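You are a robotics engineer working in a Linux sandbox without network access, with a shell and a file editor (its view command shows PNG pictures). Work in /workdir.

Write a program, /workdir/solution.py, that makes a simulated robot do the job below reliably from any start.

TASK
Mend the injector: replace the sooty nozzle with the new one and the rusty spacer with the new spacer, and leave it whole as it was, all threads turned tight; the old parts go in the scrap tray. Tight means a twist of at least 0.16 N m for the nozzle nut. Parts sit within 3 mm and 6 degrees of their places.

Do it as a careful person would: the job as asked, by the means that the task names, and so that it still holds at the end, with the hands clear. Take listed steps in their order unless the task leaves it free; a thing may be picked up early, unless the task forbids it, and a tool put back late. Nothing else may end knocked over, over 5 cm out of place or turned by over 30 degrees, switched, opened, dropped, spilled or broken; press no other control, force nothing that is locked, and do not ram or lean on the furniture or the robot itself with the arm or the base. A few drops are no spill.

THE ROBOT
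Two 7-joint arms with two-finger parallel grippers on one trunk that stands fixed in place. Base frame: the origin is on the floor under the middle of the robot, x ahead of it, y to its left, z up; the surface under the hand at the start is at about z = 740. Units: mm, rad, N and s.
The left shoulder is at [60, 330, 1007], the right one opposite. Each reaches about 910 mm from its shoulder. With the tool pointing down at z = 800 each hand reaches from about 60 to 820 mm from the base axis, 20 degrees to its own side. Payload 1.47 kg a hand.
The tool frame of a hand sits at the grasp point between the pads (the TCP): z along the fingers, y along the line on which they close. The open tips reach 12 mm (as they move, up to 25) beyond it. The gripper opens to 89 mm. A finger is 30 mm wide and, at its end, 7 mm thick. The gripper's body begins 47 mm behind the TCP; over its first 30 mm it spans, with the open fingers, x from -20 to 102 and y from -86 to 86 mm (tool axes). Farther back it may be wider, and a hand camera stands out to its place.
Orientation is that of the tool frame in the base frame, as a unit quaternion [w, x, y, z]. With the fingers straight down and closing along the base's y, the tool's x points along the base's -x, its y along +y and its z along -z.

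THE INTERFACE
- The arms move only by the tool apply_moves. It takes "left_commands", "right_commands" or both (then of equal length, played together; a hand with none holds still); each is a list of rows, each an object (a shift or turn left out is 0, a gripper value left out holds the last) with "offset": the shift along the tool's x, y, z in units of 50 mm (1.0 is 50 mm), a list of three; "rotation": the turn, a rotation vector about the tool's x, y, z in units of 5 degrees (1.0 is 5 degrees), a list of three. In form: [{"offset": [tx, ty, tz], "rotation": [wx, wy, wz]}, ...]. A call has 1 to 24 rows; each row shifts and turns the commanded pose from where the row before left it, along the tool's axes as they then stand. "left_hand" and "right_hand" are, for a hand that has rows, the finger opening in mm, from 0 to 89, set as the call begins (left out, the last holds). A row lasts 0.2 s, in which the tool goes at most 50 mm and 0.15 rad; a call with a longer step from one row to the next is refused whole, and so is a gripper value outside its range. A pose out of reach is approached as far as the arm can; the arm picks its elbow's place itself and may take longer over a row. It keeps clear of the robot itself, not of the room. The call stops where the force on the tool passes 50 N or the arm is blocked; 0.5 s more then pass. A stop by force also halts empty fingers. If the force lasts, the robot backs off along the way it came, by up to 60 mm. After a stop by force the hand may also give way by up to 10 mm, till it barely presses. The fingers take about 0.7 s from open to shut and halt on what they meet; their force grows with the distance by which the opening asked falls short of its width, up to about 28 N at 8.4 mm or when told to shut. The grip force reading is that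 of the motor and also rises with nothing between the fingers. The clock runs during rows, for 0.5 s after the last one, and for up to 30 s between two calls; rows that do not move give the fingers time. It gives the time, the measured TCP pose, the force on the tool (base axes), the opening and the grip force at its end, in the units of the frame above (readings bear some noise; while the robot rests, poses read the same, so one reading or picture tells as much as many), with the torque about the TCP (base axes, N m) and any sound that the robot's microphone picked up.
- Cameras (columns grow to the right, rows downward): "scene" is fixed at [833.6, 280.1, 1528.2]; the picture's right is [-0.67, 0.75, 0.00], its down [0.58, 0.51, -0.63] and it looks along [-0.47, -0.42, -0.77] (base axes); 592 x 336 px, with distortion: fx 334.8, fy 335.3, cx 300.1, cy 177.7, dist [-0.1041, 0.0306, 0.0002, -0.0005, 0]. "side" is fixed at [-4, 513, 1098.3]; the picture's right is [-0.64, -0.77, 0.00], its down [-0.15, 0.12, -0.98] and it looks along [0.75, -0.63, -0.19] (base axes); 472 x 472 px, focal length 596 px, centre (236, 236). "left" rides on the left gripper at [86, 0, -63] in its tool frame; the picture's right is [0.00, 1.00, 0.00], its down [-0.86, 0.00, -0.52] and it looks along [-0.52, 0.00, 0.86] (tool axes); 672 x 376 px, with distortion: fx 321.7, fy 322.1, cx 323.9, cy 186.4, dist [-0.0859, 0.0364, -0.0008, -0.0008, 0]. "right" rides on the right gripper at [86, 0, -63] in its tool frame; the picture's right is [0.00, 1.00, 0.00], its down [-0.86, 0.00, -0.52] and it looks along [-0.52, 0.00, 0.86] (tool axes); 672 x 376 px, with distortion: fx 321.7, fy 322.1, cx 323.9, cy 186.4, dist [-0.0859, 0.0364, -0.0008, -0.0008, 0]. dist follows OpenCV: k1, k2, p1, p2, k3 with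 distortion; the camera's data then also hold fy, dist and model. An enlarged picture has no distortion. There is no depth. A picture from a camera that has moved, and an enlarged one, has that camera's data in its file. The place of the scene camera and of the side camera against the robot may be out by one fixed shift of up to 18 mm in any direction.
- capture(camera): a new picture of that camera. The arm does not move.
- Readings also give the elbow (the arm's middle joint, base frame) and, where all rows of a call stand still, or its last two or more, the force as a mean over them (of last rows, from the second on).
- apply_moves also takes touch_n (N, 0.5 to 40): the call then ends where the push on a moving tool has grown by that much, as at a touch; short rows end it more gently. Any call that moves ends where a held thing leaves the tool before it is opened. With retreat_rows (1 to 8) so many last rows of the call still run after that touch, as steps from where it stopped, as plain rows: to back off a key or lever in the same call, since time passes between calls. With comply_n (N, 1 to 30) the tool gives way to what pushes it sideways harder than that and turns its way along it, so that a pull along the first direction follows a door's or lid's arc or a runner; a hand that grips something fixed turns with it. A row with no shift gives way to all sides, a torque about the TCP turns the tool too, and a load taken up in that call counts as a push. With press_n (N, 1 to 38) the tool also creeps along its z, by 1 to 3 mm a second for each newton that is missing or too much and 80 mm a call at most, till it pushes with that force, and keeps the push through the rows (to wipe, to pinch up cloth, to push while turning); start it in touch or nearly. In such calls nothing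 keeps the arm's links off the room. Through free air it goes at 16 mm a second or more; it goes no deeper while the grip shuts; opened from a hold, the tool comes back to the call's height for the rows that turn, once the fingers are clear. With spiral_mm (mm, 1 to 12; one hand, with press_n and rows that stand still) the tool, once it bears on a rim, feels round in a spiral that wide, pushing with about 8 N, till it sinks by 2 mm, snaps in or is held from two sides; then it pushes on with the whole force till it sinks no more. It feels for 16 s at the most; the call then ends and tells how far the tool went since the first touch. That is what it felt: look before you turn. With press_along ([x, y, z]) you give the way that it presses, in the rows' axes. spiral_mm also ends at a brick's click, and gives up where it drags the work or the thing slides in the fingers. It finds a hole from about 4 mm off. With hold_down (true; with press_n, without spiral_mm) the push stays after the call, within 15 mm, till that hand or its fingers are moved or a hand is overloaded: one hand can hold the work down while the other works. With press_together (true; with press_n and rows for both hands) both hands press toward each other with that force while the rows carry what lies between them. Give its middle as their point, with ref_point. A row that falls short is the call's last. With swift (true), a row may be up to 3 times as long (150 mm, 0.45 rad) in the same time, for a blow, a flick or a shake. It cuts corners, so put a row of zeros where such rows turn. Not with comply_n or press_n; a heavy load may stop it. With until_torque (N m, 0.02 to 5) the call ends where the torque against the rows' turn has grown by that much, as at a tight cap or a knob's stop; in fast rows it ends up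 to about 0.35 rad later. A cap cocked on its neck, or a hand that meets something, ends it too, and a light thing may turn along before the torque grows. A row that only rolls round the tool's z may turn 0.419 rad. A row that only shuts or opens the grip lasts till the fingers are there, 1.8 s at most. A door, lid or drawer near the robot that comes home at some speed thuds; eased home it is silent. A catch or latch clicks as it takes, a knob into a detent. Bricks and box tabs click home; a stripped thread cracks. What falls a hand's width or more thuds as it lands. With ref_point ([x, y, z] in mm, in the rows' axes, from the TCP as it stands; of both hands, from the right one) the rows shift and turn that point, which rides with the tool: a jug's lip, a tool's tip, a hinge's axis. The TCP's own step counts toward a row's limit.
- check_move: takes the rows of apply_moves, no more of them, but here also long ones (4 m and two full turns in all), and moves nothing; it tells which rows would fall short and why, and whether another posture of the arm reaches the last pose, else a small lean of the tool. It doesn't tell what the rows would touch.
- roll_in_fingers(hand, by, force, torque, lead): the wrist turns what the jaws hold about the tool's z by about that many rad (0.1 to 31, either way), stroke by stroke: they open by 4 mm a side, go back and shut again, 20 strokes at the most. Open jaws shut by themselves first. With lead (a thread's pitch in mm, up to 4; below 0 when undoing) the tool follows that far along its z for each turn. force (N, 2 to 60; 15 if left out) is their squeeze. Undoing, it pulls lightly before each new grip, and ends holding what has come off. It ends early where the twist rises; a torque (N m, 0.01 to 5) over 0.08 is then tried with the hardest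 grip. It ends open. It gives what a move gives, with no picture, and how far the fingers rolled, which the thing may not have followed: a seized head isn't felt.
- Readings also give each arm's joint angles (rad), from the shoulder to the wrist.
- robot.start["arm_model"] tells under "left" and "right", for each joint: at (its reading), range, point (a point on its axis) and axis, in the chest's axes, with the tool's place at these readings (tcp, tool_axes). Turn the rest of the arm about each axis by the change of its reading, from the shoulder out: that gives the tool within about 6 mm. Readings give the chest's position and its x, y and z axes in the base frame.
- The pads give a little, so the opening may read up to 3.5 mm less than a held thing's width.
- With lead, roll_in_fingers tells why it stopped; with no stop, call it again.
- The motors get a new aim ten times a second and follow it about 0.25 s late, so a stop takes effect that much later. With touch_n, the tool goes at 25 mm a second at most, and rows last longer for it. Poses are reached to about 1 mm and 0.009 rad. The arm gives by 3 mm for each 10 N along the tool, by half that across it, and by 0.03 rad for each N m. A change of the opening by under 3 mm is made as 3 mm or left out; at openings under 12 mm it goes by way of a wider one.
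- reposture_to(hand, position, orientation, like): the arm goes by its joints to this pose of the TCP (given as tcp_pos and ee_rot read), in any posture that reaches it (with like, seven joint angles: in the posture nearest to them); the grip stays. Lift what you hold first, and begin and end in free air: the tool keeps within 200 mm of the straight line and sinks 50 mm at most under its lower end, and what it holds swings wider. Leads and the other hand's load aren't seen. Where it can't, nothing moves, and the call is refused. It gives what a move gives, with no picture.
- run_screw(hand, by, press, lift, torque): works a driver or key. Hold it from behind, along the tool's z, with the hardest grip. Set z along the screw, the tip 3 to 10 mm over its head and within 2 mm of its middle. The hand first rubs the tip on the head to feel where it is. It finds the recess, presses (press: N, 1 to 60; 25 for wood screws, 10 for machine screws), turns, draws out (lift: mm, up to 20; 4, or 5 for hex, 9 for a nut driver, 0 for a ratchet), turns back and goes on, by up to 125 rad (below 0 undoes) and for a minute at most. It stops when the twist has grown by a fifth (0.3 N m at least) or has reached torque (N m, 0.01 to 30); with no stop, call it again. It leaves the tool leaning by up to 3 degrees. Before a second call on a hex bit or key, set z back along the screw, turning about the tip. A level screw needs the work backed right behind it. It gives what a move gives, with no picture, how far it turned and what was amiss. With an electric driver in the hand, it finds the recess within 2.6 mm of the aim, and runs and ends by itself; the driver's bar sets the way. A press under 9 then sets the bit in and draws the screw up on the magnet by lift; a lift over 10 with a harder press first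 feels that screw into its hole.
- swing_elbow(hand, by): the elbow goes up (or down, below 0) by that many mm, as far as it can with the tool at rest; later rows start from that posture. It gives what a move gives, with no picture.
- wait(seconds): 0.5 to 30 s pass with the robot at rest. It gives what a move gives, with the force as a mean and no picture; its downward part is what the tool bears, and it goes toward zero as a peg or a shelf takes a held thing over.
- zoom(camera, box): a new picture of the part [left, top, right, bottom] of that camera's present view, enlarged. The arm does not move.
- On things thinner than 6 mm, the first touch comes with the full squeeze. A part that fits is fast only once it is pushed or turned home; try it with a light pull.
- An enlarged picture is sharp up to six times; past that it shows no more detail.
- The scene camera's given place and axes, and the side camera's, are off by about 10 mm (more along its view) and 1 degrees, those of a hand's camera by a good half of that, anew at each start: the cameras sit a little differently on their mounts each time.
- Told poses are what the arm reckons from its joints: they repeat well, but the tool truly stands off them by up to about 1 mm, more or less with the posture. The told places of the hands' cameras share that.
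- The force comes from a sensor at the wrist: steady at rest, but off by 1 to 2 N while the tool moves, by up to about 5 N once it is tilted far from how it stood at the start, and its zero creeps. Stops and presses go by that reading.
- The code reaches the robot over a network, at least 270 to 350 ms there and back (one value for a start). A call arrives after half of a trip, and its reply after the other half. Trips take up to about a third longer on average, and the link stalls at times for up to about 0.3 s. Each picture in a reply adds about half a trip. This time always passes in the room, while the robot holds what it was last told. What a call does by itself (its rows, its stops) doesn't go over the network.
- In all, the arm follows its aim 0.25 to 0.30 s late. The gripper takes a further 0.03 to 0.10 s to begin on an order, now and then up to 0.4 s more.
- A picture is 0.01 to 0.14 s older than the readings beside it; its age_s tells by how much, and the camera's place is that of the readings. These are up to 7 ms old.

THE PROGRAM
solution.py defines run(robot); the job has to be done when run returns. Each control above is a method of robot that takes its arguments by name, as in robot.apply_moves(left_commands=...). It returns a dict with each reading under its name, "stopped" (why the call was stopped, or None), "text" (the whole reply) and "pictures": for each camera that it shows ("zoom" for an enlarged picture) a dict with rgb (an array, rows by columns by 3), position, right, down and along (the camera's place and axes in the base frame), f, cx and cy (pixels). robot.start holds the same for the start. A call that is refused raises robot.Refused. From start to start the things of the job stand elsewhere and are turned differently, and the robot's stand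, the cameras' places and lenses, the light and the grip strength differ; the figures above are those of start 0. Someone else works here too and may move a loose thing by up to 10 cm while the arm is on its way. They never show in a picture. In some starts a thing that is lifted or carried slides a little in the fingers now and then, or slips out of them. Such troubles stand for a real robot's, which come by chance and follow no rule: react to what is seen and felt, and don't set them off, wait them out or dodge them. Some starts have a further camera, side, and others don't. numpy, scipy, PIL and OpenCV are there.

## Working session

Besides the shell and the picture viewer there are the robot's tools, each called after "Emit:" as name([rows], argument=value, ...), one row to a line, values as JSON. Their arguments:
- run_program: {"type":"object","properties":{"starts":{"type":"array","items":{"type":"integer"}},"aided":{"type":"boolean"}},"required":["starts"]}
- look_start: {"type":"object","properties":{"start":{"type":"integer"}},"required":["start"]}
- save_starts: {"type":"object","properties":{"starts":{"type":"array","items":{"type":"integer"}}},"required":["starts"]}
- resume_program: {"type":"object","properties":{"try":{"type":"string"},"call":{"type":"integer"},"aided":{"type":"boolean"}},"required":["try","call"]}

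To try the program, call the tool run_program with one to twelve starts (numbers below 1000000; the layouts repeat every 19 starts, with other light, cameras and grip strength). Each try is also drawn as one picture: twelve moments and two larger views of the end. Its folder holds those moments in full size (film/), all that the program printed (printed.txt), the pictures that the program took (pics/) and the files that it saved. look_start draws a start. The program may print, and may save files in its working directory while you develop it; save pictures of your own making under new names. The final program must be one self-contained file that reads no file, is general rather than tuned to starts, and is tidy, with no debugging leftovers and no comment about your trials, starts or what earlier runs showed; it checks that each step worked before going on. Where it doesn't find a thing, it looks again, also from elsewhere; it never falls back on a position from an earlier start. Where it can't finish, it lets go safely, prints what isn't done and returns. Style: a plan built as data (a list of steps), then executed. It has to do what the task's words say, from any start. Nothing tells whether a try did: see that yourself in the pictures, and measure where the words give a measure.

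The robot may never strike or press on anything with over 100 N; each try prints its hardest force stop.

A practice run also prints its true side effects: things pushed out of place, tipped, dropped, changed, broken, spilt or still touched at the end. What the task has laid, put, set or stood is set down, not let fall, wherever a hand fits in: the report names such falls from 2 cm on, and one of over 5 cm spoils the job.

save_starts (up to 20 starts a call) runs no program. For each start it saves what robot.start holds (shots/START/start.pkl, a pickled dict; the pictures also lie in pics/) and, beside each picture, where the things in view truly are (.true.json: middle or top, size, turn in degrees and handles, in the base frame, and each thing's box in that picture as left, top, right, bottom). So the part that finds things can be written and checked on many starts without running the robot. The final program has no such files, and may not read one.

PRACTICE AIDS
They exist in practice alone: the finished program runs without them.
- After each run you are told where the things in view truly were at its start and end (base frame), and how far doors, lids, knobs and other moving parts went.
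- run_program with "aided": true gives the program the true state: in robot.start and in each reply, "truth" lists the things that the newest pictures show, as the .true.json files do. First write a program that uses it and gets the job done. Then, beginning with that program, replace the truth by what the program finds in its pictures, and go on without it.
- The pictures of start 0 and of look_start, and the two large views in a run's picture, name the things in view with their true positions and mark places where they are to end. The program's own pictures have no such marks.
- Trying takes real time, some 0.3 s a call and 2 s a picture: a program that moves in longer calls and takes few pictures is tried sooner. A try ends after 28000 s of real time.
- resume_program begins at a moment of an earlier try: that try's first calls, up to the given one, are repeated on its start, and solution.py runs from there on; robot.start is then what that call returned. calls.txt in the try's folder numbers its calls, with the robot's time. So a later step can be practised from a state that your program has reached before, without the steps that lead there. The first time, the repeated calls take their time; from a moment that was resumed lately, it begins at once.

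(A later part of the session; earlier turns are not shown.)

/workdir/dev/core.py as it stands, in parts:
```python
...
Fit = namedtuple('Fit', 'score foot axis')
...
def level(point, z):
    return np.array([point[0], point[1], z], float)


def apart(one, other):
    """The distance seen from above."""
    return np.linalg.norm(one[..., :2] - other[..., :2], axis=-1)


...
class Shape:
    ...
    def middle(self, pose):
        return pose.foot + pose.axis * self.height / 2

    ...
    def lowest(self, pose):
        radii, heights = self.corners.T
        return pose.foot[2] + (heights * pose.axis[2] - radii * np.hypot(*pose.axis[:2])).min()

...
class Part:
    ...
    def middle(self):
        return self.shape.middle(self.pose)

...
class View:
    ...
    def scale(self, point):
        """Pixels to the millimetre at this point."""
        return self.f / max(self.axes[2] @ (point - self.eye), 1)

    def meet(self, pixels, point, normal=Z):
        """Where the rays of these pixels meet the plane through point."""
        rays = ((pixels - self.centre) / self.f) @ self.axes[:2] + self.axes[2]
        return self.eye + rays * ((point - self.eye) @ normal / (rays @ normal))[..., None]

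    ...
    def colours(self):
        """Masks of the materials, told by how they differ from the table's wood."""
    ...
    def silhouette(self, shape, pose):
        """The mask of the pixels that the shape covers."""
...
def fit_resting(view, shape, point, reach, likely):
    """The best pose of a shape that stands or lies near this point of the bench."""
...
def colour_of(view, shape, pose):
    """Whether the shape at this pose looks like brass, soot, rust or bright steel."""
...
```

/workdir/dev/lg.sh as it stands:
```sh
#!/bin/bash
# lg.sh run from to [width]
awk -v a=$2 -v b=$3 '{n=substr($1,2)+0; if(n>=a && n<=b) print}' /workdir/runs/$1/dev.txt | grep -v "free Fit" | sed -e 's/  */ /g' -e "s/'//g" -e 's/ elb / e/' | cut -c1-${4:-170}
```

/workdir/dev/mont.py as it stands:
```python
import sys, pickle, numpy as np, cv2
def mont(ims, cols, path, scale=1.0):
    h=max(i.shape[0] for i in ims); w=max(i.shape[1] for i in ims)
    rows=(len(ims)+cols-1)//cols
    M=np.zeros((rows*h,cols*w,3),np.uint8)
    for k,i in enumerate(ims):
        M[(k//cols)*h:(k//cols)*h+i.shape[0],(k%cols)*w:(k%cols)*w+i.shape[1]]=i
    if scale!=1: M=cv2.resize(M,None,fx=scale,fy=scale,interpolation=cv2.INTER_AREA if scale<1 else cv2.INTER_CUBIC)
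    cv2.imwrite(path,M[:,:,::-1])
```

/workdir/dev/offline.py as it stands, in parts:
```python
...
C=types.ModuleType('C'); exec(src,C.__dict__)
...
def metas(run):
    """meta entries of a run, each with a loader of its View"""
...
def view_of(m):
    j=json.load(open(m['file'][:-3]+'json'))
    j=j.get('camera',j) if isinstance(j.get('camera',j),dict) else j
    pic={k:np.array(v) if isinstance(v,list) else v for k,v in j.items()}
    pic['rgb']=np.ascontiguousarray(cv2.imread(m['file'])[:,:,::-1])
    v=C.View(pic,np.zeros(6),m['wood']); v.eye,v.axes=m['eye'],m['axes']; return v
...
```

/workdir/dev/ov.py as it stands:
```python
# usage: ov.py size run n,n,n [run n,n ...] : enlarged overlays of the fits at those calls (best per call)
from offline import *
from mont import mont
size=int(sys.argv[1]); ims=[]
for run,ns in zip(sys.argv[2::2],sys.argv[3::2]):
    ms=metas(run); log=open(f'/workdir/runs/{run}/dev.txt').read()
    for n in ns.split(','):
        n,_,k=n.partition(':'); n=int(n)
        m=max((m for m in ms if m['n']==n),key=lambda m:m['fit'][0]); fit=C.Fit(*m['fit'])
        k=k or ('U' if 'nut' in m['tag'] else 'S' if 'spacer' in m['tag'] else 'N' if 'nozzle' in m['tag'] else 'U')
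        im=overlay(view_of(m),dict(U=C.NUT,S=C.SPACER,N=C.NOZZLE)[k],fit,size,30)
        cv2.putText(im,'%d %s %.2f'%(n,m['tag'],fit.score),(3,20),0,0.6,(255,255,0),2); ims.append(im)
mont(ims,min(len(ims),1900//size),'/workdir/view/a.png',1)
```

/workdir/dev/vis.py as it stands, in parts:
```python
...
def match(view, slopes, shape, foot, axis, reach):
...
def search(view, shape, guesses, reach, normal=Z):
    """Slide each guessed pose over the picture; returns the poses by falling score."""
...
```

View /workdir/view/a.png

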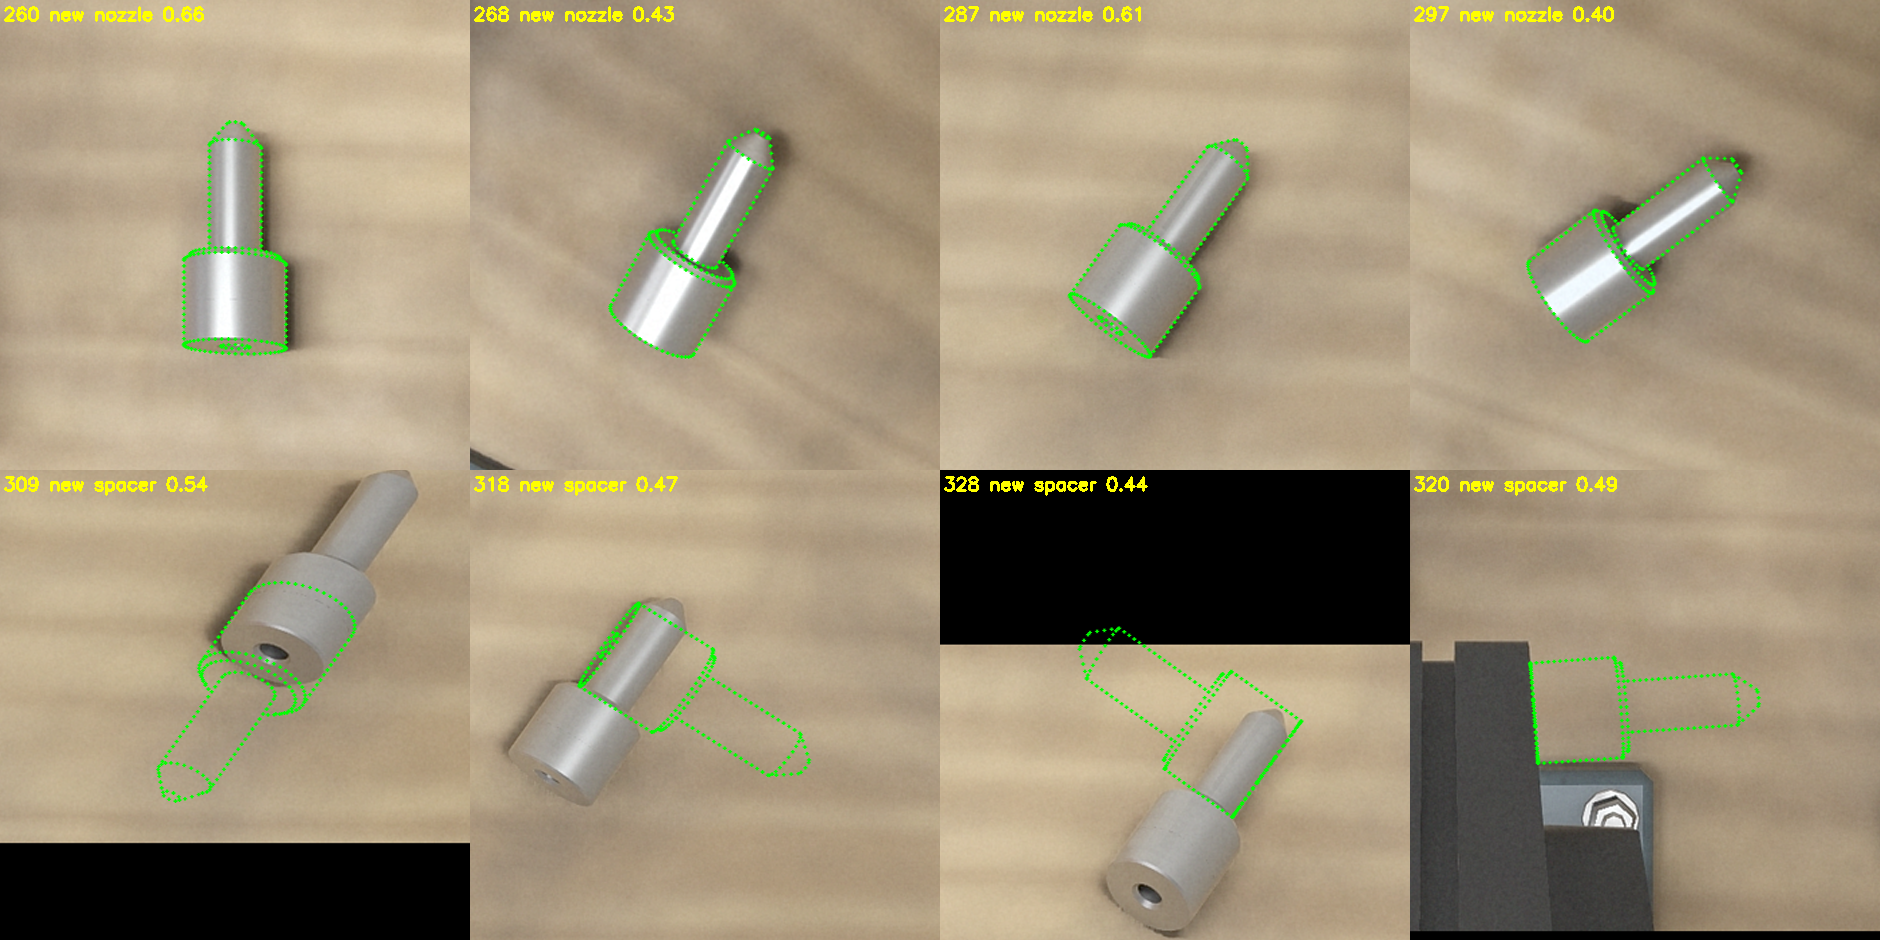

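```bash
cd /workdir; grep -n "STEP the nut put" runs/019_start5/dev.txt; dev/lg.sh 019_start5 335 440 170 | grep -v "colour" | head -90
```

```text
424:[346 814s] STEP the nut put on
[335 797s] fit in hand 0.49 [374.48 -28.31 899.8 ] [-0.01 -0.01 1. ] 
[335 797s] in hand: moved [-0.05 -0.84 1.2 ] axis [-0.02 0. -1. ] score 0.49
[335 797s] align [ -0.34 -1.46 -12.91] [-0. 0. 0.]
[336 800s] r apply {touch_n: 5} [374.5, -29.8, 886.1] F [-1.0, 1.0, -1.7] o 23.5 e-294.1 []
[337 800s] fit in hand 0.52 [373.98 -30.33 885.91] [-0.01 -0.01 1. ] 
[337 800s] in hand: moved [-1.48 0.85 1.89] axis [-0.02 -0. -1. ] score 0.52
[337 800s] align [-0.58 0.64 0.77] [-0. 0. 0.]
[338 802s] r apply {touch_n: 5} [374.0, -29.3, 886.6] F [-1.1, 0.8, -1.6] o 23.5 e-294.0 []
[339 805s] r apply {touch_n: 3} [374.9, -29.2, 872.8] F [-0.8, 0.9, -0.5] o 23.5 e-293.0 ["stopped in row 12 (right hand): the force on the tool changed by as much as was
[339 805s] lowered to [374.9 -29.2 872.8] over seat -0.8
[340 806s] r apply {right_hand: 38.5} [374.2, -30.3, 872.7] F [-1.1, 0.8, -0.7] o 38.1 e-292.9 []
[341 808s] r apply {} [374.2, -30.0, 892.8] F [-0.9, 0.9, -0.9] o 38.1 e-295.2 []
[342 810s] r apply {} [374.0, -30.3, 1002.2] F [-0.9, 0.7, -1.0] o 38.1 e-303.1 []
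[343 811s] r apply {right_hand: 60} [374.0, -30.1, 1002.3] F [-1.1, 0.9, -0.8] o 59.9 e-303.1 []
[344 812s] r repos {} [375.3, -28.0, 1002.6] F [-0.9, 0.8, -0.9] o 59.9 e-298.1 []
[345 814s] r apply {} [375.1, -28.4, 950.5] F [-1.1, 0.8, -0.7] o 59.9 e-296.1 []
[346 814s] stacked 0.4628847426426748 caught Fit(score=np.float64(0.46655170991927786), foot=array([374.83, -28.44, 847.01]), axis=array([-0., -0., 1.]))
[346 814s] fit on injector: new nozzle 0.46 [374.92 -28.43 874.31] [0. 0. 1.] TRUE [375.0, -30.0, 874.0] 0
[346 814s] seat error of new nozzle [-0.07 0.07 -0.19] tilt 0.0
[346 814s] STEP the nut put on
[347 817s] r apply {} [374.6, -28.5, 970.7] F [-1.1, 0.7, -0.8] o 59.9 e-296.9 []
[348 818s] r apply {} [374.8, -28.8, 1002.2] F [-1.1, 0.7, -0.9] o 59.9 e-295.1 []
[349 819s] r apply {right_hand: 60} [374.8, -28.3, 1002.2] F [-1.1, 0.9, -0.6] o 59.9 e-295.1 []
[350 821s] r repos {} [427.7, 112.4, 1002.0] F [-1.0, 0.8, -0.5] o 59.9 e-216.0 []
[351 821s] fit nut 0.50 [426.92 111.82 756.95] [-0.21 -0.98 -0.01] TRUE [426.0, 110.0, 758.0] 90
[351 821s] grip nut [426.81 111.33 772.95] [-0.48 0. 0. 0. ] room 30
[352 824s] r repos {} [426.6, 111.7, 1002.5] F [-1.1, 0.7, -0.7] o 59.9 e-217.0 []
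[353 825s] r apply {right_hand: np.float64(48.96324533127359)} [426.9, 111.5, 1002.5] F [-1.0, 0.6, -0.9] o 48.7 e-217.0 []
[354 831s] r apply {touch_n: 5} [426.9, 110.9, 882.7] F [-1.0, 0.8, -0.5] o 48.7 e-202.0 []
[355 835s] r apply {touch_n: 5} [426.7, 111.3, 802.3] F [-0.9, 0.8, -0.7] o 48.7 e-180.9 []
[356 835s] fit nut 0.33 [424.22 111.9 757.9 ] [-0.02 -1. 0. ] TRUE [426.0, 110.0, 758.0] 90
[357 839s] r wait {seconds: 2} [426.7, 111.3, 802.5] F [-1.0, 0.8, -0.7] o 48.7 e-180.9 []
[358 840s] r apply {} [426.7, 111.1, 821.8] F [-1.0, 0.9, -1.0] o 48.7 e-187.1 []
[359 843s] r apply {} [426.6, 111.0, 1001.4] F [-0.9, 0.9, -0.9] o 48.7 e-220.0 []
[360 844s] r apply {right_hand: 60} [426.6, 111.2, 1001.4] F [-0.9, 0.7, -0.9] o 59.9 e-219.1 []
[361 846s] r repos {} [427.1, 112.5, 1002.6] F [-1.4, 0.7, -1.2] o 59.9 e-216.8 []
[362 846s] fit nut 0.45 [427.23 112.28 757.9 ] [-0.04 -1. 0. ] TRUE [426.0, 110.0, 758.0] 90
[362 846s] grip nut [427.22 111.78 773.9 ] [2.48 0. 0. 0. ] room 30
[363 851s] r repos {} [426.9, 112.0, 1002.4] F [-1.0, 0.7, -0.9] o 59.9 e-216.1 []
[364 852s] r apply {right_hand: np.float64(49.0008044614151)} [426.8, 112.0, 1002.3] F [-1.0, 0.8, -0.8] o 48.7 e-216.1 []
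[365 858s] r apply {touch_n: 5} [427.6, 111.9, 882.3] F [-0.9, 0.9, -0.9] o 48.7 e-199.2 []
[366 862s] r apply {touch_n: 5} [427.4, 111.9, 802.4] F [-1.0, 0.9, -0.6] o 48.7 e-177.0 []
[367 862s] fit nut 0.38 [423.92 111.54 757.9 ] [0.24 0.97 0. ] TRUE [426.0, 110.0, 758.0] 90
[368 865s] r wait {seconds: 2} [427.4, 111.8, 802.6] F [-1.0, 0.9, -0.7] o 48.7 e-178.1 []
[369 867s] r apply {} [427.5, 112.0, 821.5] F [-0.9, 1.0, -0.9] o 48.7 e-183.1 []
[370 869s] r apply {} [427.0, 111.8, 1001.3] F [-1.0, 0.9, -1.1] o 48.7 e-216.1 []
[371 871s] r apply {right_hand: 60} [427.1, 112.0, 1001.7] F [-1.1, 1.0, -1.0] o 59.9 e-216.1 []
[372 874s] r repos {} [427.5, 111.9, 1002.8] F [-1.1, 0.9, -0.9] o 59.9 e-217.9 []
[373 874s] fit nut 0.47 [427.47 111.92 757.9 ] [-0.21 -0.98 0. ] TRUE [426.0, 110.0, 758.0] 90
[373 874s] grip nut [427.36 111.43 773.9 ] [-0.48 0. 0. 0. ] room 18
[374 877s] r repos {} [426.8, 111.3, 1003.1] F [-1.0, 1.0, -0.8] o 59.9 e-218.9 []
[375 878s] r apply {right_hand: np.float64(48.82915481013824)} [427.3, 111.9, 1002.4] F [-1.0, 0.9, -0.8] o 48.7 e-218.0 []
[376 884s] r apply {touch_n: 5} [427.3, 111.5, 882.6] F [-1.0, 1.1, -0.9] o 48.7 e-202.8 []
[377 888s] r apply {touch_n: 5} [427.3, 111.6, 802.3] F [-1.2, 1.1, -0.7] o 48.7 e-183.0 []
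[378 888s] fit nut 0.56 [425.88 110.23 756.32] [0.12 0.99 0.01] TRUE [426.0, 110.0, 758.0] 90
[379 892s] r wait {seconds: 2} [427.3, 111.6, 802.4] F [-1.1, 1.1, -0.6] o 48.7 e-183.0 []
[380 893s] r apply {} [427.3, 111.4, 821.0] F [-1.2, 0.9, -0.8] o 48.7 e-186.2 []
[381 896s] r apply {} [427.0, 111.4, 1000.5] F [-0.9, 1.0, -0.9] o 48.7 e-219.1 []
[382 897s] r apply {right_hand: 60} [427.1, 111.4, 1000.4] F [-0.9, 1.0, -0.7] o 59.9 e-219.1 []
[383 899s] r repos {} [426.7, 110.2, 1002.8] F [-0.9, 0.9, -0.7] o 59.9 e-218.0 []
[384 899s] fit nut 0.55 [426.53 112.07 757.42] [-0.17 -0.99 0. ] TRUE [426.0, 110.0, 758.0] 90
[384 899s] grip nut [426.45 111.58 773.43] [2.62 0. 0. 0. ] room 11
[385 904s] r repos {} [426.1, 111.5, 1002.5] F [-1.0, 0.8, -0.8] o 59.9 e-215.8 []
[386 905s] r apply {right_hand: np.float64(48.9111933887597)} [426.4, 111.2, 1002.5] F [-1.0, 0.9, -0.7] o 48.7 e-215.8 []
[387 911s] r apply {touch_n: 5} [426.8, 111.7, 882.5] F [-0.9, 0.8, -0.7] o 48.7 e-199.0 []
[388 915s] r apply {touch_n: 5} [427.0, 111.6, 802.7] F [-1.0, 0.8, -0.6] o 48.7 e-177.0 []
[389 915s] fit nut 0.38 [423.72 111.39 757.9 ] [0.26 0.97 0. ] TRUE [426.0, 110.0, 758.0] 90
[390 918s] r wait {seconds: 2} [426.7, 111.7, 802.6] F [-1.0, 0.8, -0.5] o 48.7 e-176.9 []
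[391 920s] r apply {} [426.6, 111.6, 822.1] F [-0.8, 0.6, -0.7] o 48.7 e-183.0 []
[392 923s] r apply {} [426.2, 110.9, 1001.2] F [-0.9, 0.7, -1.0] o 48.7 e-215.9 []
[393 924s] r apply {right_hand: 60} [426.3, 111.1, 1001.4] F [-1.0, 0.8, -0.7] o 59.9 e-215.9 []
[394 928s] r repos {} [426.3, 112.0, 1002.2] F [-0.8, 0.7, -0.8] o 59.9 e-216.1 []
[395 928s] fit nut 0.54 [426.42 111.85 756.81] [-0.16 -0.99 0. ] TRUE [426.0, 110.0, 758.0] 90
[395 928s] grip nut [426.34 111.36 772.81] [-0.53 0. 0. 0. ] room 6
[396 931s] r repos {} [426.0, 111.0, 1002.6] F [-0.7, 0.8, -0.6] o 59.9 e-221.1 []
[397 932s] r apply {right_hand: np.float64(48.83669286670239)} [426.3, 111.2, 1002.4] F [-0.8, 0.7, -0.7] o 48.7 e-219.9 []
[398 938s] r apply {touch_n: 5} [426.3, 111.1, 882.6] F [-0.6, 0.7, -0.7] o 48.7 e-204.0 []
[399 942s] r apply {touch_n: 5} [425.7, 111.6, 802.6] F [-0.7, 0.8, -0.7] o 48.7 e-181.0 []
[400 942s] fit nut 0.56 [426. 110.18 756.23] [0.12 0.99 0.01] TRUE [426.0, 110.0, 758.0] 90
[401 945s] r wait {seconds: 2} [425.7, 111.6, 802.9] F [-0.7, 0.9, -0.6] o 48.7 e-181.0 []
[402 947s] r apply {} [425.9, 111.6, 822.6] F [-0.8, 0.8, -0.8] o 48.7 e-187.1 []
[403 950s] r apply {} [425.9, 111.6, 1003.0] F [-1.2, 0.9, -0.9] o 48.7 e-219.8 []
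[404 951s] r apply {right_hand: 60} [426.1, 110.9, 1002.4] F [-0.8, 1.0, -0.8] o 59.9 e-219.9 []
[405 953s] r repos {} [425.6, 110.4, 1002.8] F [-0.9, 0.9, -0.7] o 59.9 e-219.1 []
[406 953s] fit nut 0.51 [426.75 111.75 756.38] [-0.2 -0.98 -0.01] TRUE [426.0, 110.0, 758.0] 90
[406 953s] grip nut [426.75 111.75 772.38] [1.08 0. 0. 1. ] room 30
[407 956s] r repos {} [426.5, 111.7, 1002.5] F [-1.0, 0.9, -0.6] o 59.9 e-217.0 []
[408 957s] r apply {right_hand: np.float64(65.0)} [426.9, 111.2, 1002.3] F [-1.1, 0.8, -0.5] o 64.7 e-217.0 []
[409 963s] r apply {touch_n: 5} [427.2, 111.7, 882.7] F [-0.9, 0.9, -0.6] o 64.7 e-201.0 []
[410 967s] r apply {touch_n: 5} [427.2, 111.6, 802.8] F [-0.8, 1.1, -0.4] o 64.7 e-180.0 []
```

```bash
cd /workdir; dev/lg.sh 019_start6 307 1344 150 | grep "fit new nozzle\|grip\|spot" | awk '{ if ($0 ~ /fit new/) { if ($6>0.3) print } else print }' | head -70
```

```text
[329 847s] fit new nozzle 0.33 [ 466.74 -113.87 752. ] [1. 0.01 0. ] TRUE [559.0, 11.0, 752.0] 90
[334 853s] fit new nozzle 0.47 [561.36 9.46 751.85] [-0.08 -1. 0.02] TRUE [559.0, 11.0, 752.0] 90
[339 859s] fit new nozzle 0.45 [559.64 11.09 750.9 ] [-0.07 -1. -0.01] TRUE [559.0, 11.0, 752.0] 90
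[341 859s] fit new nozzle 0.59 [ 539.71 -351.02 771. ] [0. 0. 1.] TRUE [559.0, 11.0, 752.0] 90
[349 870s] fit new nozzle 0.42 [561.55 10.33 751.07] [-0.17 -0.99 0.03] TRUE [559.0, 11.0, 752.0] 90
[356 877s] fit new nozzle 0.59 [559.57 9.15 753.18] [-0.11 -0.99 0.03] TRUE [559.0, 11.0, 752.0] 90
[357 877s] fit new nozzle 0.65 [ 539.83 -351.8 771. ] [0. 0. 1.] TRUE [559.0, 11.0, 752.0] 90
[358 877s] fit new nozzle 0.64 [ 539.75 -351.8 771. ] [0. 0. 1.] TRUE [559.0, 11.0, 752.0] 90
[364 888s] fit new nozzle 0.37 [562.86 10.39 752. ] [-0.06 -1. 0. ] TRUE [559.0, 11.0, 752.0] 90
[369 895s] fit new nozzle 0.45 [560.82 7.02 754.49] [-0.07 -1. 0.02] TRUE [559.0, 11.0, 752.0] 90
[374 901s] fit new nozzle 0.46 [559.13 11.12 752. ] [-0.06 -1. 0. ] TRUE [559.0, 11.0, 752.0] 90
[376 901s] fit new nozzle 0.58 [ 539.66 -351.01 771. ] [0. 0. 1.] TRUE [559.0, 11.0, 752.0] 90
[384 911s] fit new nozzle 0.33 [561.34 10.08 752. ] [-0.22 -0.97 0. ] TRUE [559.0, 11.0, 752.0] 90
[386 911s] fit new nozzle 0.60 [ 540.52 -350.61 771. ] [0. 0. 1.] TRUE [559.0, 11.0, 752.0] 90
[387 911s] fit new nozzle 0.61 [ 540.54 -350.66 771. ] [0. 0. 1.] TRUE [559.0, 11.0, 752.0] 90
[393 921s] fit new nozzle 0.65 [559.73 8.95 753.79] [-0.14 -0.99 0.02] TRUE [559.0, 11.0, 752.0] 90
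[394 921s] fit new nozzle 0.63 [ 539.79 -351.59 771. ] [0. 0. 1.] TRUE [559.0, 11.0, 752.0] 90
[395 921s] fit new nozzle 0.63 [ 539.81 -351.61 771. ] [0. 0. 1.] TRUE [559.0, 11.0, 752.0] 90
[402 932s] fit new nozzle 0.31 [526.21 317.51 752. ] [1. 0.01 0. ] TRUE [559.0, 11.0, 752.0] 90
[412 944s] fit new nozzle 0.55 [ 540.73 -352.01 771. ] [0. 0. 1.] TRUE [559.0, 11.0, 752.0] 90
[431 981s] fit new nozzle 0.31 [ 461.08 -104.88 752. ] [ 0. -1. 0.] TRUE [559.0, 11.0, 752.0] 90
[433 985s] fit new nozzle 0.33 [ 493.7 -159.48 752. ] [0.01 1. 0. ] TRUE [559.0, 11.0, 752.0] 90
[435 988s] fit new nozzle 0.34 [ 457.14 -131.76 752. ] [ 0.03 -1. 0. ] TRUE [559.0, 11.0, 752.0] 90
[444 1007s] fit new nozzle 0.37 [561.59 9.99 752. ] [-0.21 -0.98 0. ] TRUE [559.0, 11.0, 752.0] 90
[449 1014s] fit new nozzle 0.38 [560.63 9.15 752. ] [-0.18 -0.98 0. ] TRUE [559.0, 11.0, 752.0] 90
[455 1021s] fit new nozzle 0.42 [559.22 11.25 752. ] [-0.05 -1. 0. ] TRUE [559.0, 11.0, 752.0] 90
[457 1021s] fit new nozzle 0.59 [ 539.68 -351.02 771. ] [0. 0. 1.] TRUE [559.0, 11.0, 752.0] 90
[466 1032s] fit new nozzle 0.37 [562.46 9.9 752. ] [-0.21 -0.98 0. ] TRUE [559.0, 11.0, 752.0] 90
[468 1032s] fit new nozzle 0.61 [ 540.44 -350.8 771. ] [0. 0. 1.] TRUE [559.0, 11.0, 752.0] 90
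[469 1032s] fit new nozzle 0.60 [ 540.46 -350.79 771. ] [0. 0. 1.] TRUE [559.0, 11.0, 752.0] 90
[475 1041s] fit new nozzle 0.51 [559.8 8.59 753.82] [-0.18 -0.98 0.02] TRUE [559.0, 11.0, 752.0] 90
[476 1041s] fit new nozzle 0.64 [ 539.92 -351.96 771. ] [0. 0. 1.] TRUE [559.0, 11.0, 752.0] 90
[477 1041s] fit new nozzle 0.64 [ 539.92 -352.05 771. ] [0. 0. 1.] TRUE [559.0, 11.0, 752.0] 90
[483 1050s] fit new nozzle 0.36 [557.39 12.3 751.95] [-0.22 -0.97 -0.05] TRUE [559.0, 11.0, 752.0] 90
[484 1050s] fit new nozzle 0.33 [526.27 317.24 752. ] [1. 0.03 0. ] TRUE [559.0, 11.0, 752.0] 90
[495 1064s] fit new nozzle 0.55 [ 540.72 -352.06 771. ] [0. 0. 1.] TRUE [559.0, 11.0, 752.0] 90
[496 1064s] fit new nozzle 0.55 [ 540.72 -352.08 771. ] [0. 0. 1.] TRUE [559.0, 11.0, 752.0] 90
[519 1109s] fit new nozzle 0.46 [ 465.17 -158.54 754.25] [ 1. -0. 0.08] TRUE [559.0, 11.0, 752.0] 90
[537 1146s] fit new nozzle 0.40 [ 465.82 -158.28 752. ] [ 1. -0. 0.] TRUE [559.0, 11.0, 752.0] 90
[541 1152s] fit new nozzle 0.48 [561.03 9.53 751.5 ] [-0.08 -1. 0.02] TRUE [559.0, 11.0, 752.0] 90
[546 1158s] fit new nozzle 0.46 [559.33 11.02 752. ] [-0.06 -1. 0. ] TRUE [559.0, 11.0, 752.0] 90
[548 1158s] fit new nozzle 0.58 [ 539.74 -351.1 771. ] [0. 0. 1.] TRUE [559.0, 11.0, 752.0] 90
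[556 1168s] fit new nozzle 0.42 [561.78 10.03 751.67] [-0.19 -0.98 0.04] TRUE [559.0, 11.0, 752.0] 90
[562 1174s] fit new nozzle 0.48 [559.73 9. 754.06] [-0.19 -0.98 0.02] TRUE [559.0, 11.0, 752.0] 90
[563 1174s] fit new nozzle 0.63 [ 539.86 -351.63 771. ] [0. 0. 1.] TRUE [559.0, 11.0, 752.0] 90
[564 1174s] fit new nozzle 0.64 [ 539.89 -351.58 771. ] [0. 0. 1.] TRUE [559.0, 11.0, 752.0] 90
[571 1184s] fit new nozzle 0.35 [526.41 317.15 752. ] [1. 0.04 0. ] TRUE [559.0, 11.0, 752.0] 90
[581 1197s] fit new nozzle 0.54 [ 540.74 -351.98 771. ] [0. 0. 1.] TRUE [559.0, 11.0, 752.0] 90
[600 1233s] fit new nozzle 0.32 [ 460.8 -104.82 752. ] [ 0.02 -1. 0. ] TRUE [559.0, 11.0, 752.0] 90
[604 1240s] fit new nozzle 0.40 [ 461.94 -155.08 755.04] [-0.06 0.99 0.15] TRUE [559.0, 11.0, 752.0] 90
[627 1290s] fit new nozzle 0.45 [ 465.69 -160.22 759.03] [ 1. -0. 0.] TRUE [559.0, 11.0, 752.0] 90
[627 1290s] grip new nozzle [ 460.45 -160.22 777.76] [ 0.41 -0.52 0. 0. ] room -23
[627 1290s] grip new nozzle [ 465.68 -168.22 775.03] [1.98 0. 8. 1. ] room -7
[653 1347s] fit new nozzle 0.40 [ 465.59 -158.31 752. ] [1. 0. 0.] TRUE [559.0, 11.0, 752.0] 90
[657 1353s] fit new nozzle 0.46 [560.85 8.76 752. ] [-0.14 -0.99 0. ] TRUE [559.0, 11.0, 752.0] 90
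[662 1359s] fit new nozzle 0.41 [562.18 10.07 752. ] [-0.21 -0.98 0. ] TRUE [559.0, 11.0, 752.0] 90
[663 1359s] fit new nozzle 0.58 [ 539.96 -351.07 771. ] [0. 0. 1.] TRUE [559.0, 11.0, 752.0] 90
[672 1370s] fit new nozzle 0.46 [561.15 10.57 750.85] [-0.15 -0.99 0.02] TRUE [559.0, 11.0, 752.0] 90
[673 1370s] fit new nozzle 0.38 [ 528.55 -113.7 755.55] [-0.99 0.02 0.12] TRUE [559.0, 11.0, 752.0] 90
[674 1370s] fit new nozzle 0.60 [ 540.09 -350.54 771. ] [0. 0. 1.] TRUE [559.0, 11.0, 752.0] 90
[675 1370s] fit new nozzle 0.60 [ 540.14 -350.61 771. ] [0. 0. 1.] TRUE [559.0, 11.0, 752.0] 90
[681 1379s] fit new nozzle 0.59 [559.31 9.08 753.48] [-0.11 -0.99 0.03] TRUE [559.0, 11.0, 752.0] 90
[682 1379s] fit new nozzle 0.63 [ 539.68 -351.68 771. ] [0. 0. 1.] TRUE [559.0, 11.0, 752.0] 90
[683 1379s] fit new nozzle 0.64 [ 539.75 -351.62 771. ] [0. 0. 1.] TRUE [559.0, 11.0, 752.0] 90
[689 1389s] fit new nozzle 0.38 [560.89 10.53 752. ] [-0.21 -0.98 0. ] TRUE [559.0, 11.0, 752.0] 90
[694 1396s] fit new nozzle 0.49 [560.81 9.02 752. ] [-0.14 -0.99 0. ] TRUE [559.0, 11.0, 752.0] 90
[699 1403s] fit new nozzle 0.48 [559.8 10.83 750.27] [-0.08 -1. -0. ] TRUE [559.0, 11.0, 752.0] 90
[701 1403s] fit new nozzle 0.59 [ 539.75 -351.29 771. ] [0. 0. 1.] TRUE [559.0, 11.0, 752.0] 90
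[709 1413s] fit new nozzle 0.44 [561.17 10.16 751.51] [-0.15 -0.99 0.02] TRUE [559.0, 11.0, 752.0] 90
[710 1413s] fit new nozzle 0.60 [ 540.18 -351.06 771. ] [0. 0. 1.] TRUE [559.0, 11.0, 752.0] 90
```

```bash
cd /workdir/dev; python ov.py 470 019_start5 351:U,356:U,362:U,367:U,378:U,384:U 019_start6 334:N,349:N,356:N,364:N,384:N,627:N
```

```text
(no output)
```

View /workdir/view/a.png

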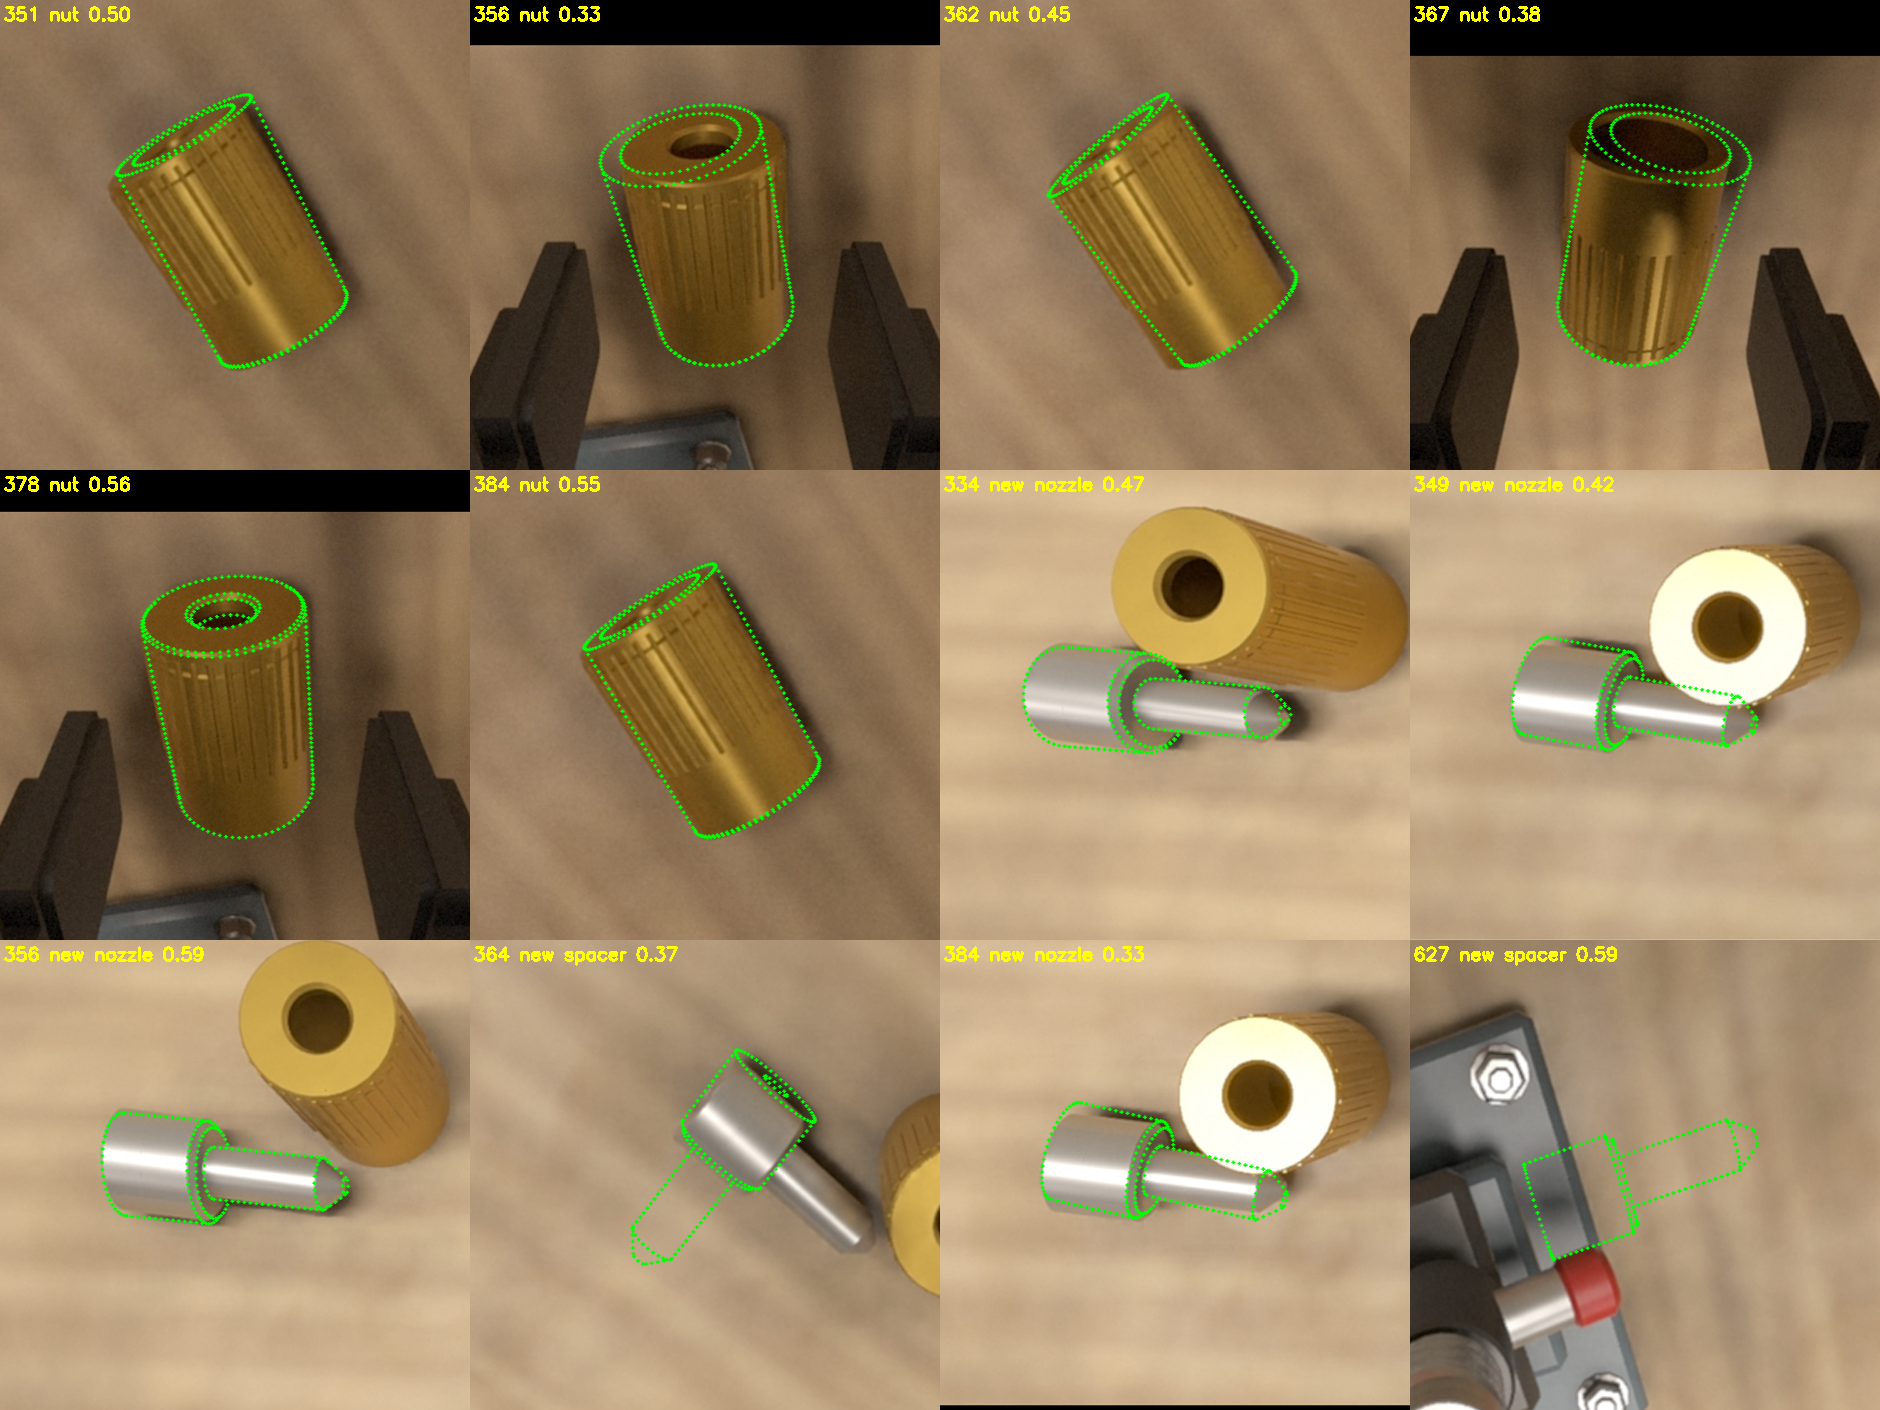

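```bash
cd /workdir/dev; du -sh ../runs/01[3-9]_* | tail -40 | awk '{s+=$1} END {print s}'; df -h /workdir | tail -1; ls ../runs/019_start5/ | grep -v shot_; ls ../runs/019_start5/pics | head -5; ls ../runs/019_start5/pics | wc -l; cat ../runs/019_start5/pics/$(ls ../runs/019_start5/pics | grep json | sed -n 20p); ls ../shots/4; cat ../shots/4/*right*.true.json 2>/dev/null | head -50 || true; grep -c "fit " ../runs/01[3-9]*/dev.txt | tr '\n' ' '
```

```text
1788
/dev/vda        252G  3.8G   78G   5% /
calls.txt
dev.txt
film
film.png
meta.pkl
pics
printed.txt
solution.py
000_left.json
000_left.png
000_right.json
000_right.png
000_scene.json
210
{"position": [297.5, -31.5, 1013.3], "right": [-0.1166, 0.9932, -0.0005], "down": [0.851, 0.1002, 0.5157], "along": [0.5122, 0.0597, -0.8568], "f": 545.8, "cx": 336.8, "cy": 190.1, "age_s": 0.021}pics
start.pkl
../runs/013_start0/dev.txt:114 ../runs/013_start1/dev.txt:67 ../runs/013_start4/dev.txt:69 ../runs/014_start0/dev.txt:134 ../runs/014_start1/dev.txt:65 ../runs/014_start2/dev.txt:58 ../runs/014_start3/dev.txt:72 ../runs/014_start5/dev.txt:63 ../runs/014_start6/dev.txt:65 ../runs/015_start0/dev.txt:90 ../runs/015_start1/dev.txt:55 ../runs/015_start7/dev.txt:203 ../runs/015_start9/dev.txt:53 ../runs/016_start0/dev.txt:48 ../runs/016_start10/dev.txt:51 ../runs/016_start11/dev.txt:79 ../runs/016_start12/dev.txt:50 ../runs/016_start7/dev.txt:62 ../runs/016_start8/dev.txt:51 ../runs/017_start13/dev.txt:62 ../runs/017_start14/dev.txt:60 ../runs/017_start15/dev.txt:50 ../runs/017_start16/dev.txt:68 ../runs/017_start17/dev.txt:60 ../runs/017_start18/dev.txt:89 ../runs/018_start1/dev.txt:52 ../runs/018_start13/dev.txt:87 ../runs/018_start2/dev.txt:96 ../runs/018_start3/dev.txt:204 ../runs/018_start4/dev.txt:94 ../runs/018_start5/dev.txt:85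 ../runs/019_start1/dev.txt:213 ../runs/019_start2/dev.txt:70 ../runs/019_start4/dev.txt:1272 ../runs/019_start5/dev.txt:91 ../runs/019_start6/dev.txt:914 ../runs/019_start9/dev.txt:252 
```

```bash
cd /workdir/dev; cat > mkset.py <<'EOF'
from offline import *
import re,os,collections
SH={'nut':'U','new nozzle':'N','sooty nozzle':'N','new spacer':'S','rusty spacer':'S'}
out=[]; seen=set()
for d in sorted(glob.glob('/workdir/runs/01[3-9]_*')+glob.glob('/workdir/runs/02*')):
    run=d.split('/')[-1]
    try: ms=metas(run)
    except Exception as e: print(run,'skip',e); continue
    lines=[l for l in open(d+'/dev.txt') if re.match(r'\[\d+ \d+s\]     fit ',l)]
    assert len(lines)==len(ms)
    table=740
    org=None
    for l in open(d+'/dev.txt'):
        if ' mount ' in l:
            g=re.findall(r'\[([^\]]*)\]',l); org=np.r_[[float(x) for x in g[-1].split()],float(l.split(']')[-1].split()[0])]
    pics=collections.defaultdict(dict)
    for m,l in zip(ms,lines):
        if m['tag'] not in SH: continue
        t=re.search(r'TRUE \[([^\]]*)\] (\S+)',l)
        m['true']=(np.array([float(x) for x in t[1].split(',')]),float(t[2])) if t else None
        pics[m['n']][m['tag']]=m
    for n,g in pics.items():
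        m=next(iter(g.values()))
        v=view_of(m); p=v.meet(v.size/2,C.Z*(org[2]+18))
        # where the search was centred
        fits=[ {'U':C.NUT,'N':C.NOZZLE,'S':C.SPACER}[SH[k]].middle(C.Fit(*x['fit'])) for k,x in g.items()]
        if min(C.apart(f,p) for f in fits)>40: p=np.mean(fits,0)
        key=(run,tuple(g),tuple((m['eye']/15).round()),tuple((p/15).round()))
        if key in seen: continue
        seen.add(key)
        out.append(dict(run=run,n=n,file=m['file'],eye=m['eye'],axes=m['axes'],wood=m['wood'],point=C.level(p,org[2]),origin=org,parts={k:dict(true=x['true'],fit=x['fit']) for k,x in g.items()}))
pickle.dump(out,open('set.pkl','wb')); print(len(out),collections.Counter(tuple(o['parts']) for o in out))
EOF
time python mkset.py
```

```text
981 Counter({('new spacer', 'new nozzle'): 599, ('nut',): 247, ('rusty spacer',): 77, ('sooty nozzle',): 58})
real	0m30.175s
user	0m23.701s
sys	0m1.667s
```

```bash
cd /workdir/dev; cat > evset.py <<'EOF'
from offline import *
import time,importlib
from multiprocessing import Pool
cv2.setNumThreads(1)
S=pickle.load(open('set.pkl','rb'))
SH={'nut':C.NUT,'new nozzle':C.NOZZLE,'sooty nozzle':C.NOZZLE,'new spacer':C.SPACER,'rusty spacer':C.SPACER}
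COL={'nut':'brass','new nozzle':'steel','sooty nozzle':'soot','new spacer':'steel','rusty spacer':'rust'}
def setup(e):
    v=view_of(e); p=e['point'].copy()
    if any(abs(SH[k].lowest(C.Fit(*x['fit']))-p[2]-4)<0.3 for k,x in e['parts'].items()): p[2]+=4
    reach=np.clip(v.size[1]/2/v.scale(p+18*C.Z)-38,12,42)
    return v,p,reach
def feats(v,k,fit):
    inside=v.silhouette(SH[k],fit); s=v.scale(SH[k].middle(fit))
    d=cv2.distanceTransform(np.uint8(~inside),cv2.DIST_L2,3)/s
    ring=(d>1)&(d<5); m=v.colours[COL[k]]; nw=~(v.colours['wood']|v.colours['paint']|v.colours['tray'])
    if not inside.any() or not ring.any(): return 0,0,0,0
    return m[inside].mean(),m[ring].mean(),nw[inside].mean(),nw[ring].mean()
def one(e):
    v,p,reach=setup(e); r={}
    for k,x in e['parts'].items():
        t=time.time()
        fit=C.Fit(*x['fit']) if sys.argv[1]=='old' else C.fit_resting(v,SH[k],p,reach,C.Z)
        err=np.linalg.norm(SH[k].middle(fit)-x['true'][0]) if x['true'] else 999
        r[k]=dict(fit=tuple(fit),err=err,f=feats(v,k,fit),col=C.colour_of(v,SH[k],fit),t=time.time()-t,there=bool(x['true']) and C.apart(x['true'][0],p)<reach+8,lying=bool(x['true']) and 45<x['true'][1]<135)
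    return r
if __name__=='__main__':
    with Pool(2) as P: R=P.map(one,S,8)
    pickle.dump(R,open('ev_%s.pkl'%sys.argv[1],'wb'))
EOF
cat > plot.py <<'EOF'
import pickle,sys,numpy as np,cv2
R=pickle.load(open('ev_%s.pkl'%sys.argv[1],'rb')); S=pickle.load(open('set.pkl','rb'))
rows=[]
for mode in (0,2):
  ims=[]
  for k in ['new nozzle','new spacer','nut','sooty nozzle','rusty spacer']:
    im=np.full((380,380,3),255,np.uint8); cv2.putText(im,k+(' colour' if mode==0 else ' not bench'),(5,15),0,0.5,(0,0,0),1)
    for g in np.arange(0,1,0.1): cv2.line(im,(int(g*380),20),(int(g*380),380),(220,220,220)); 
    for g in np.arange(-0.2,1.01,0.2): y=int(300-g*270); cv2.line(im,(0,y),(380,y),(220,220,220) if abs(g)>0.01 else (0,0,0))
    for r in R:
        if k in r:
            x=r[k]; good=x['err']<4.5; want={'nut':'brass','sooty nozzle':'soot','rusty spacer':'rust'}.get(k,'steel')
            if not good and x['col']!=want: continue
            c=((0,170,0) if not x['lying'] else (255,100,0)) if good else (0,160,255) if x['there'] else (0,0,255)
            cv2.circle(im,(int(x['fit'][0]*380),int(300-(x['f'][mode]-x['f'][mode+1])*270)),2,c,-1)
    ims.append(im)
  rows.append(np.hstack(ims))
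cv2.imwrite('/workdir/view/a.png',np.vstack(rows))
for k in ['new nozzle','new spacer','nut','sooty nozzle','rusty spacer']:
    for ly in (0,1):
        xs=[r[k] for r in R if k in r and r[k]['there'] and r[k]['lying']==ly]
        if xs:
            g=[x for x in xs if x['err']<4.5]; print(k,'lying' if ly else 'standing',len(xs),'right',len(g),'score pct',np.percentile([x['fit'][0] for x in g],[0,5,25,50]).round(2),'err',np.percentile([x['err'] for x in g],[50,90]).round(1),'t %.2f'%np.mean([x['t'] for x in xs]))
EOF
export OMP_NUM_THREADS=1 OPENBLAS_NUM_THREADS=1; time python evset.py old; python plot.py old
```

```text
new nozzle standing 137 right 119 score pct [0.19 0.31 0.6  0.67] err [1.6 3.2] t 0.00
new nozzle lying 26 right 22 score pct [0.28 0.34 0.4  0.47] err [1.8 2.8] t 0.00
new spacer standing 170 right 134 score pct [0.24 0.56 0.64 0.67] err [1.4 2.6] t 0.02
nut standing 81 right 70 score pct [0.47 0.59 0.65 0.68] err [1.3 2.6] t 0.02
nut lying 39 right 37 score pct [0.33 0.38 0.55 0.63] err [2.6 3.2] t 0.02
sooty nozzle standing 41 right 41 score pct [0.45 0.46 0.55 0.6 ] err [1.2 2. ] t 0.02
sooty nozzle lying 2 right 2 score pct [0.69 0.69 0.69 0.69] err [0.9 1. ] t 0.02
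rusty spacer standing 60 right 59 score pct [0.48 0.59 0.63 0.66] err [1.1 2.1] t 0.02
real	0m15.610s
user	0m26.766s
sys	0m3.024s
```

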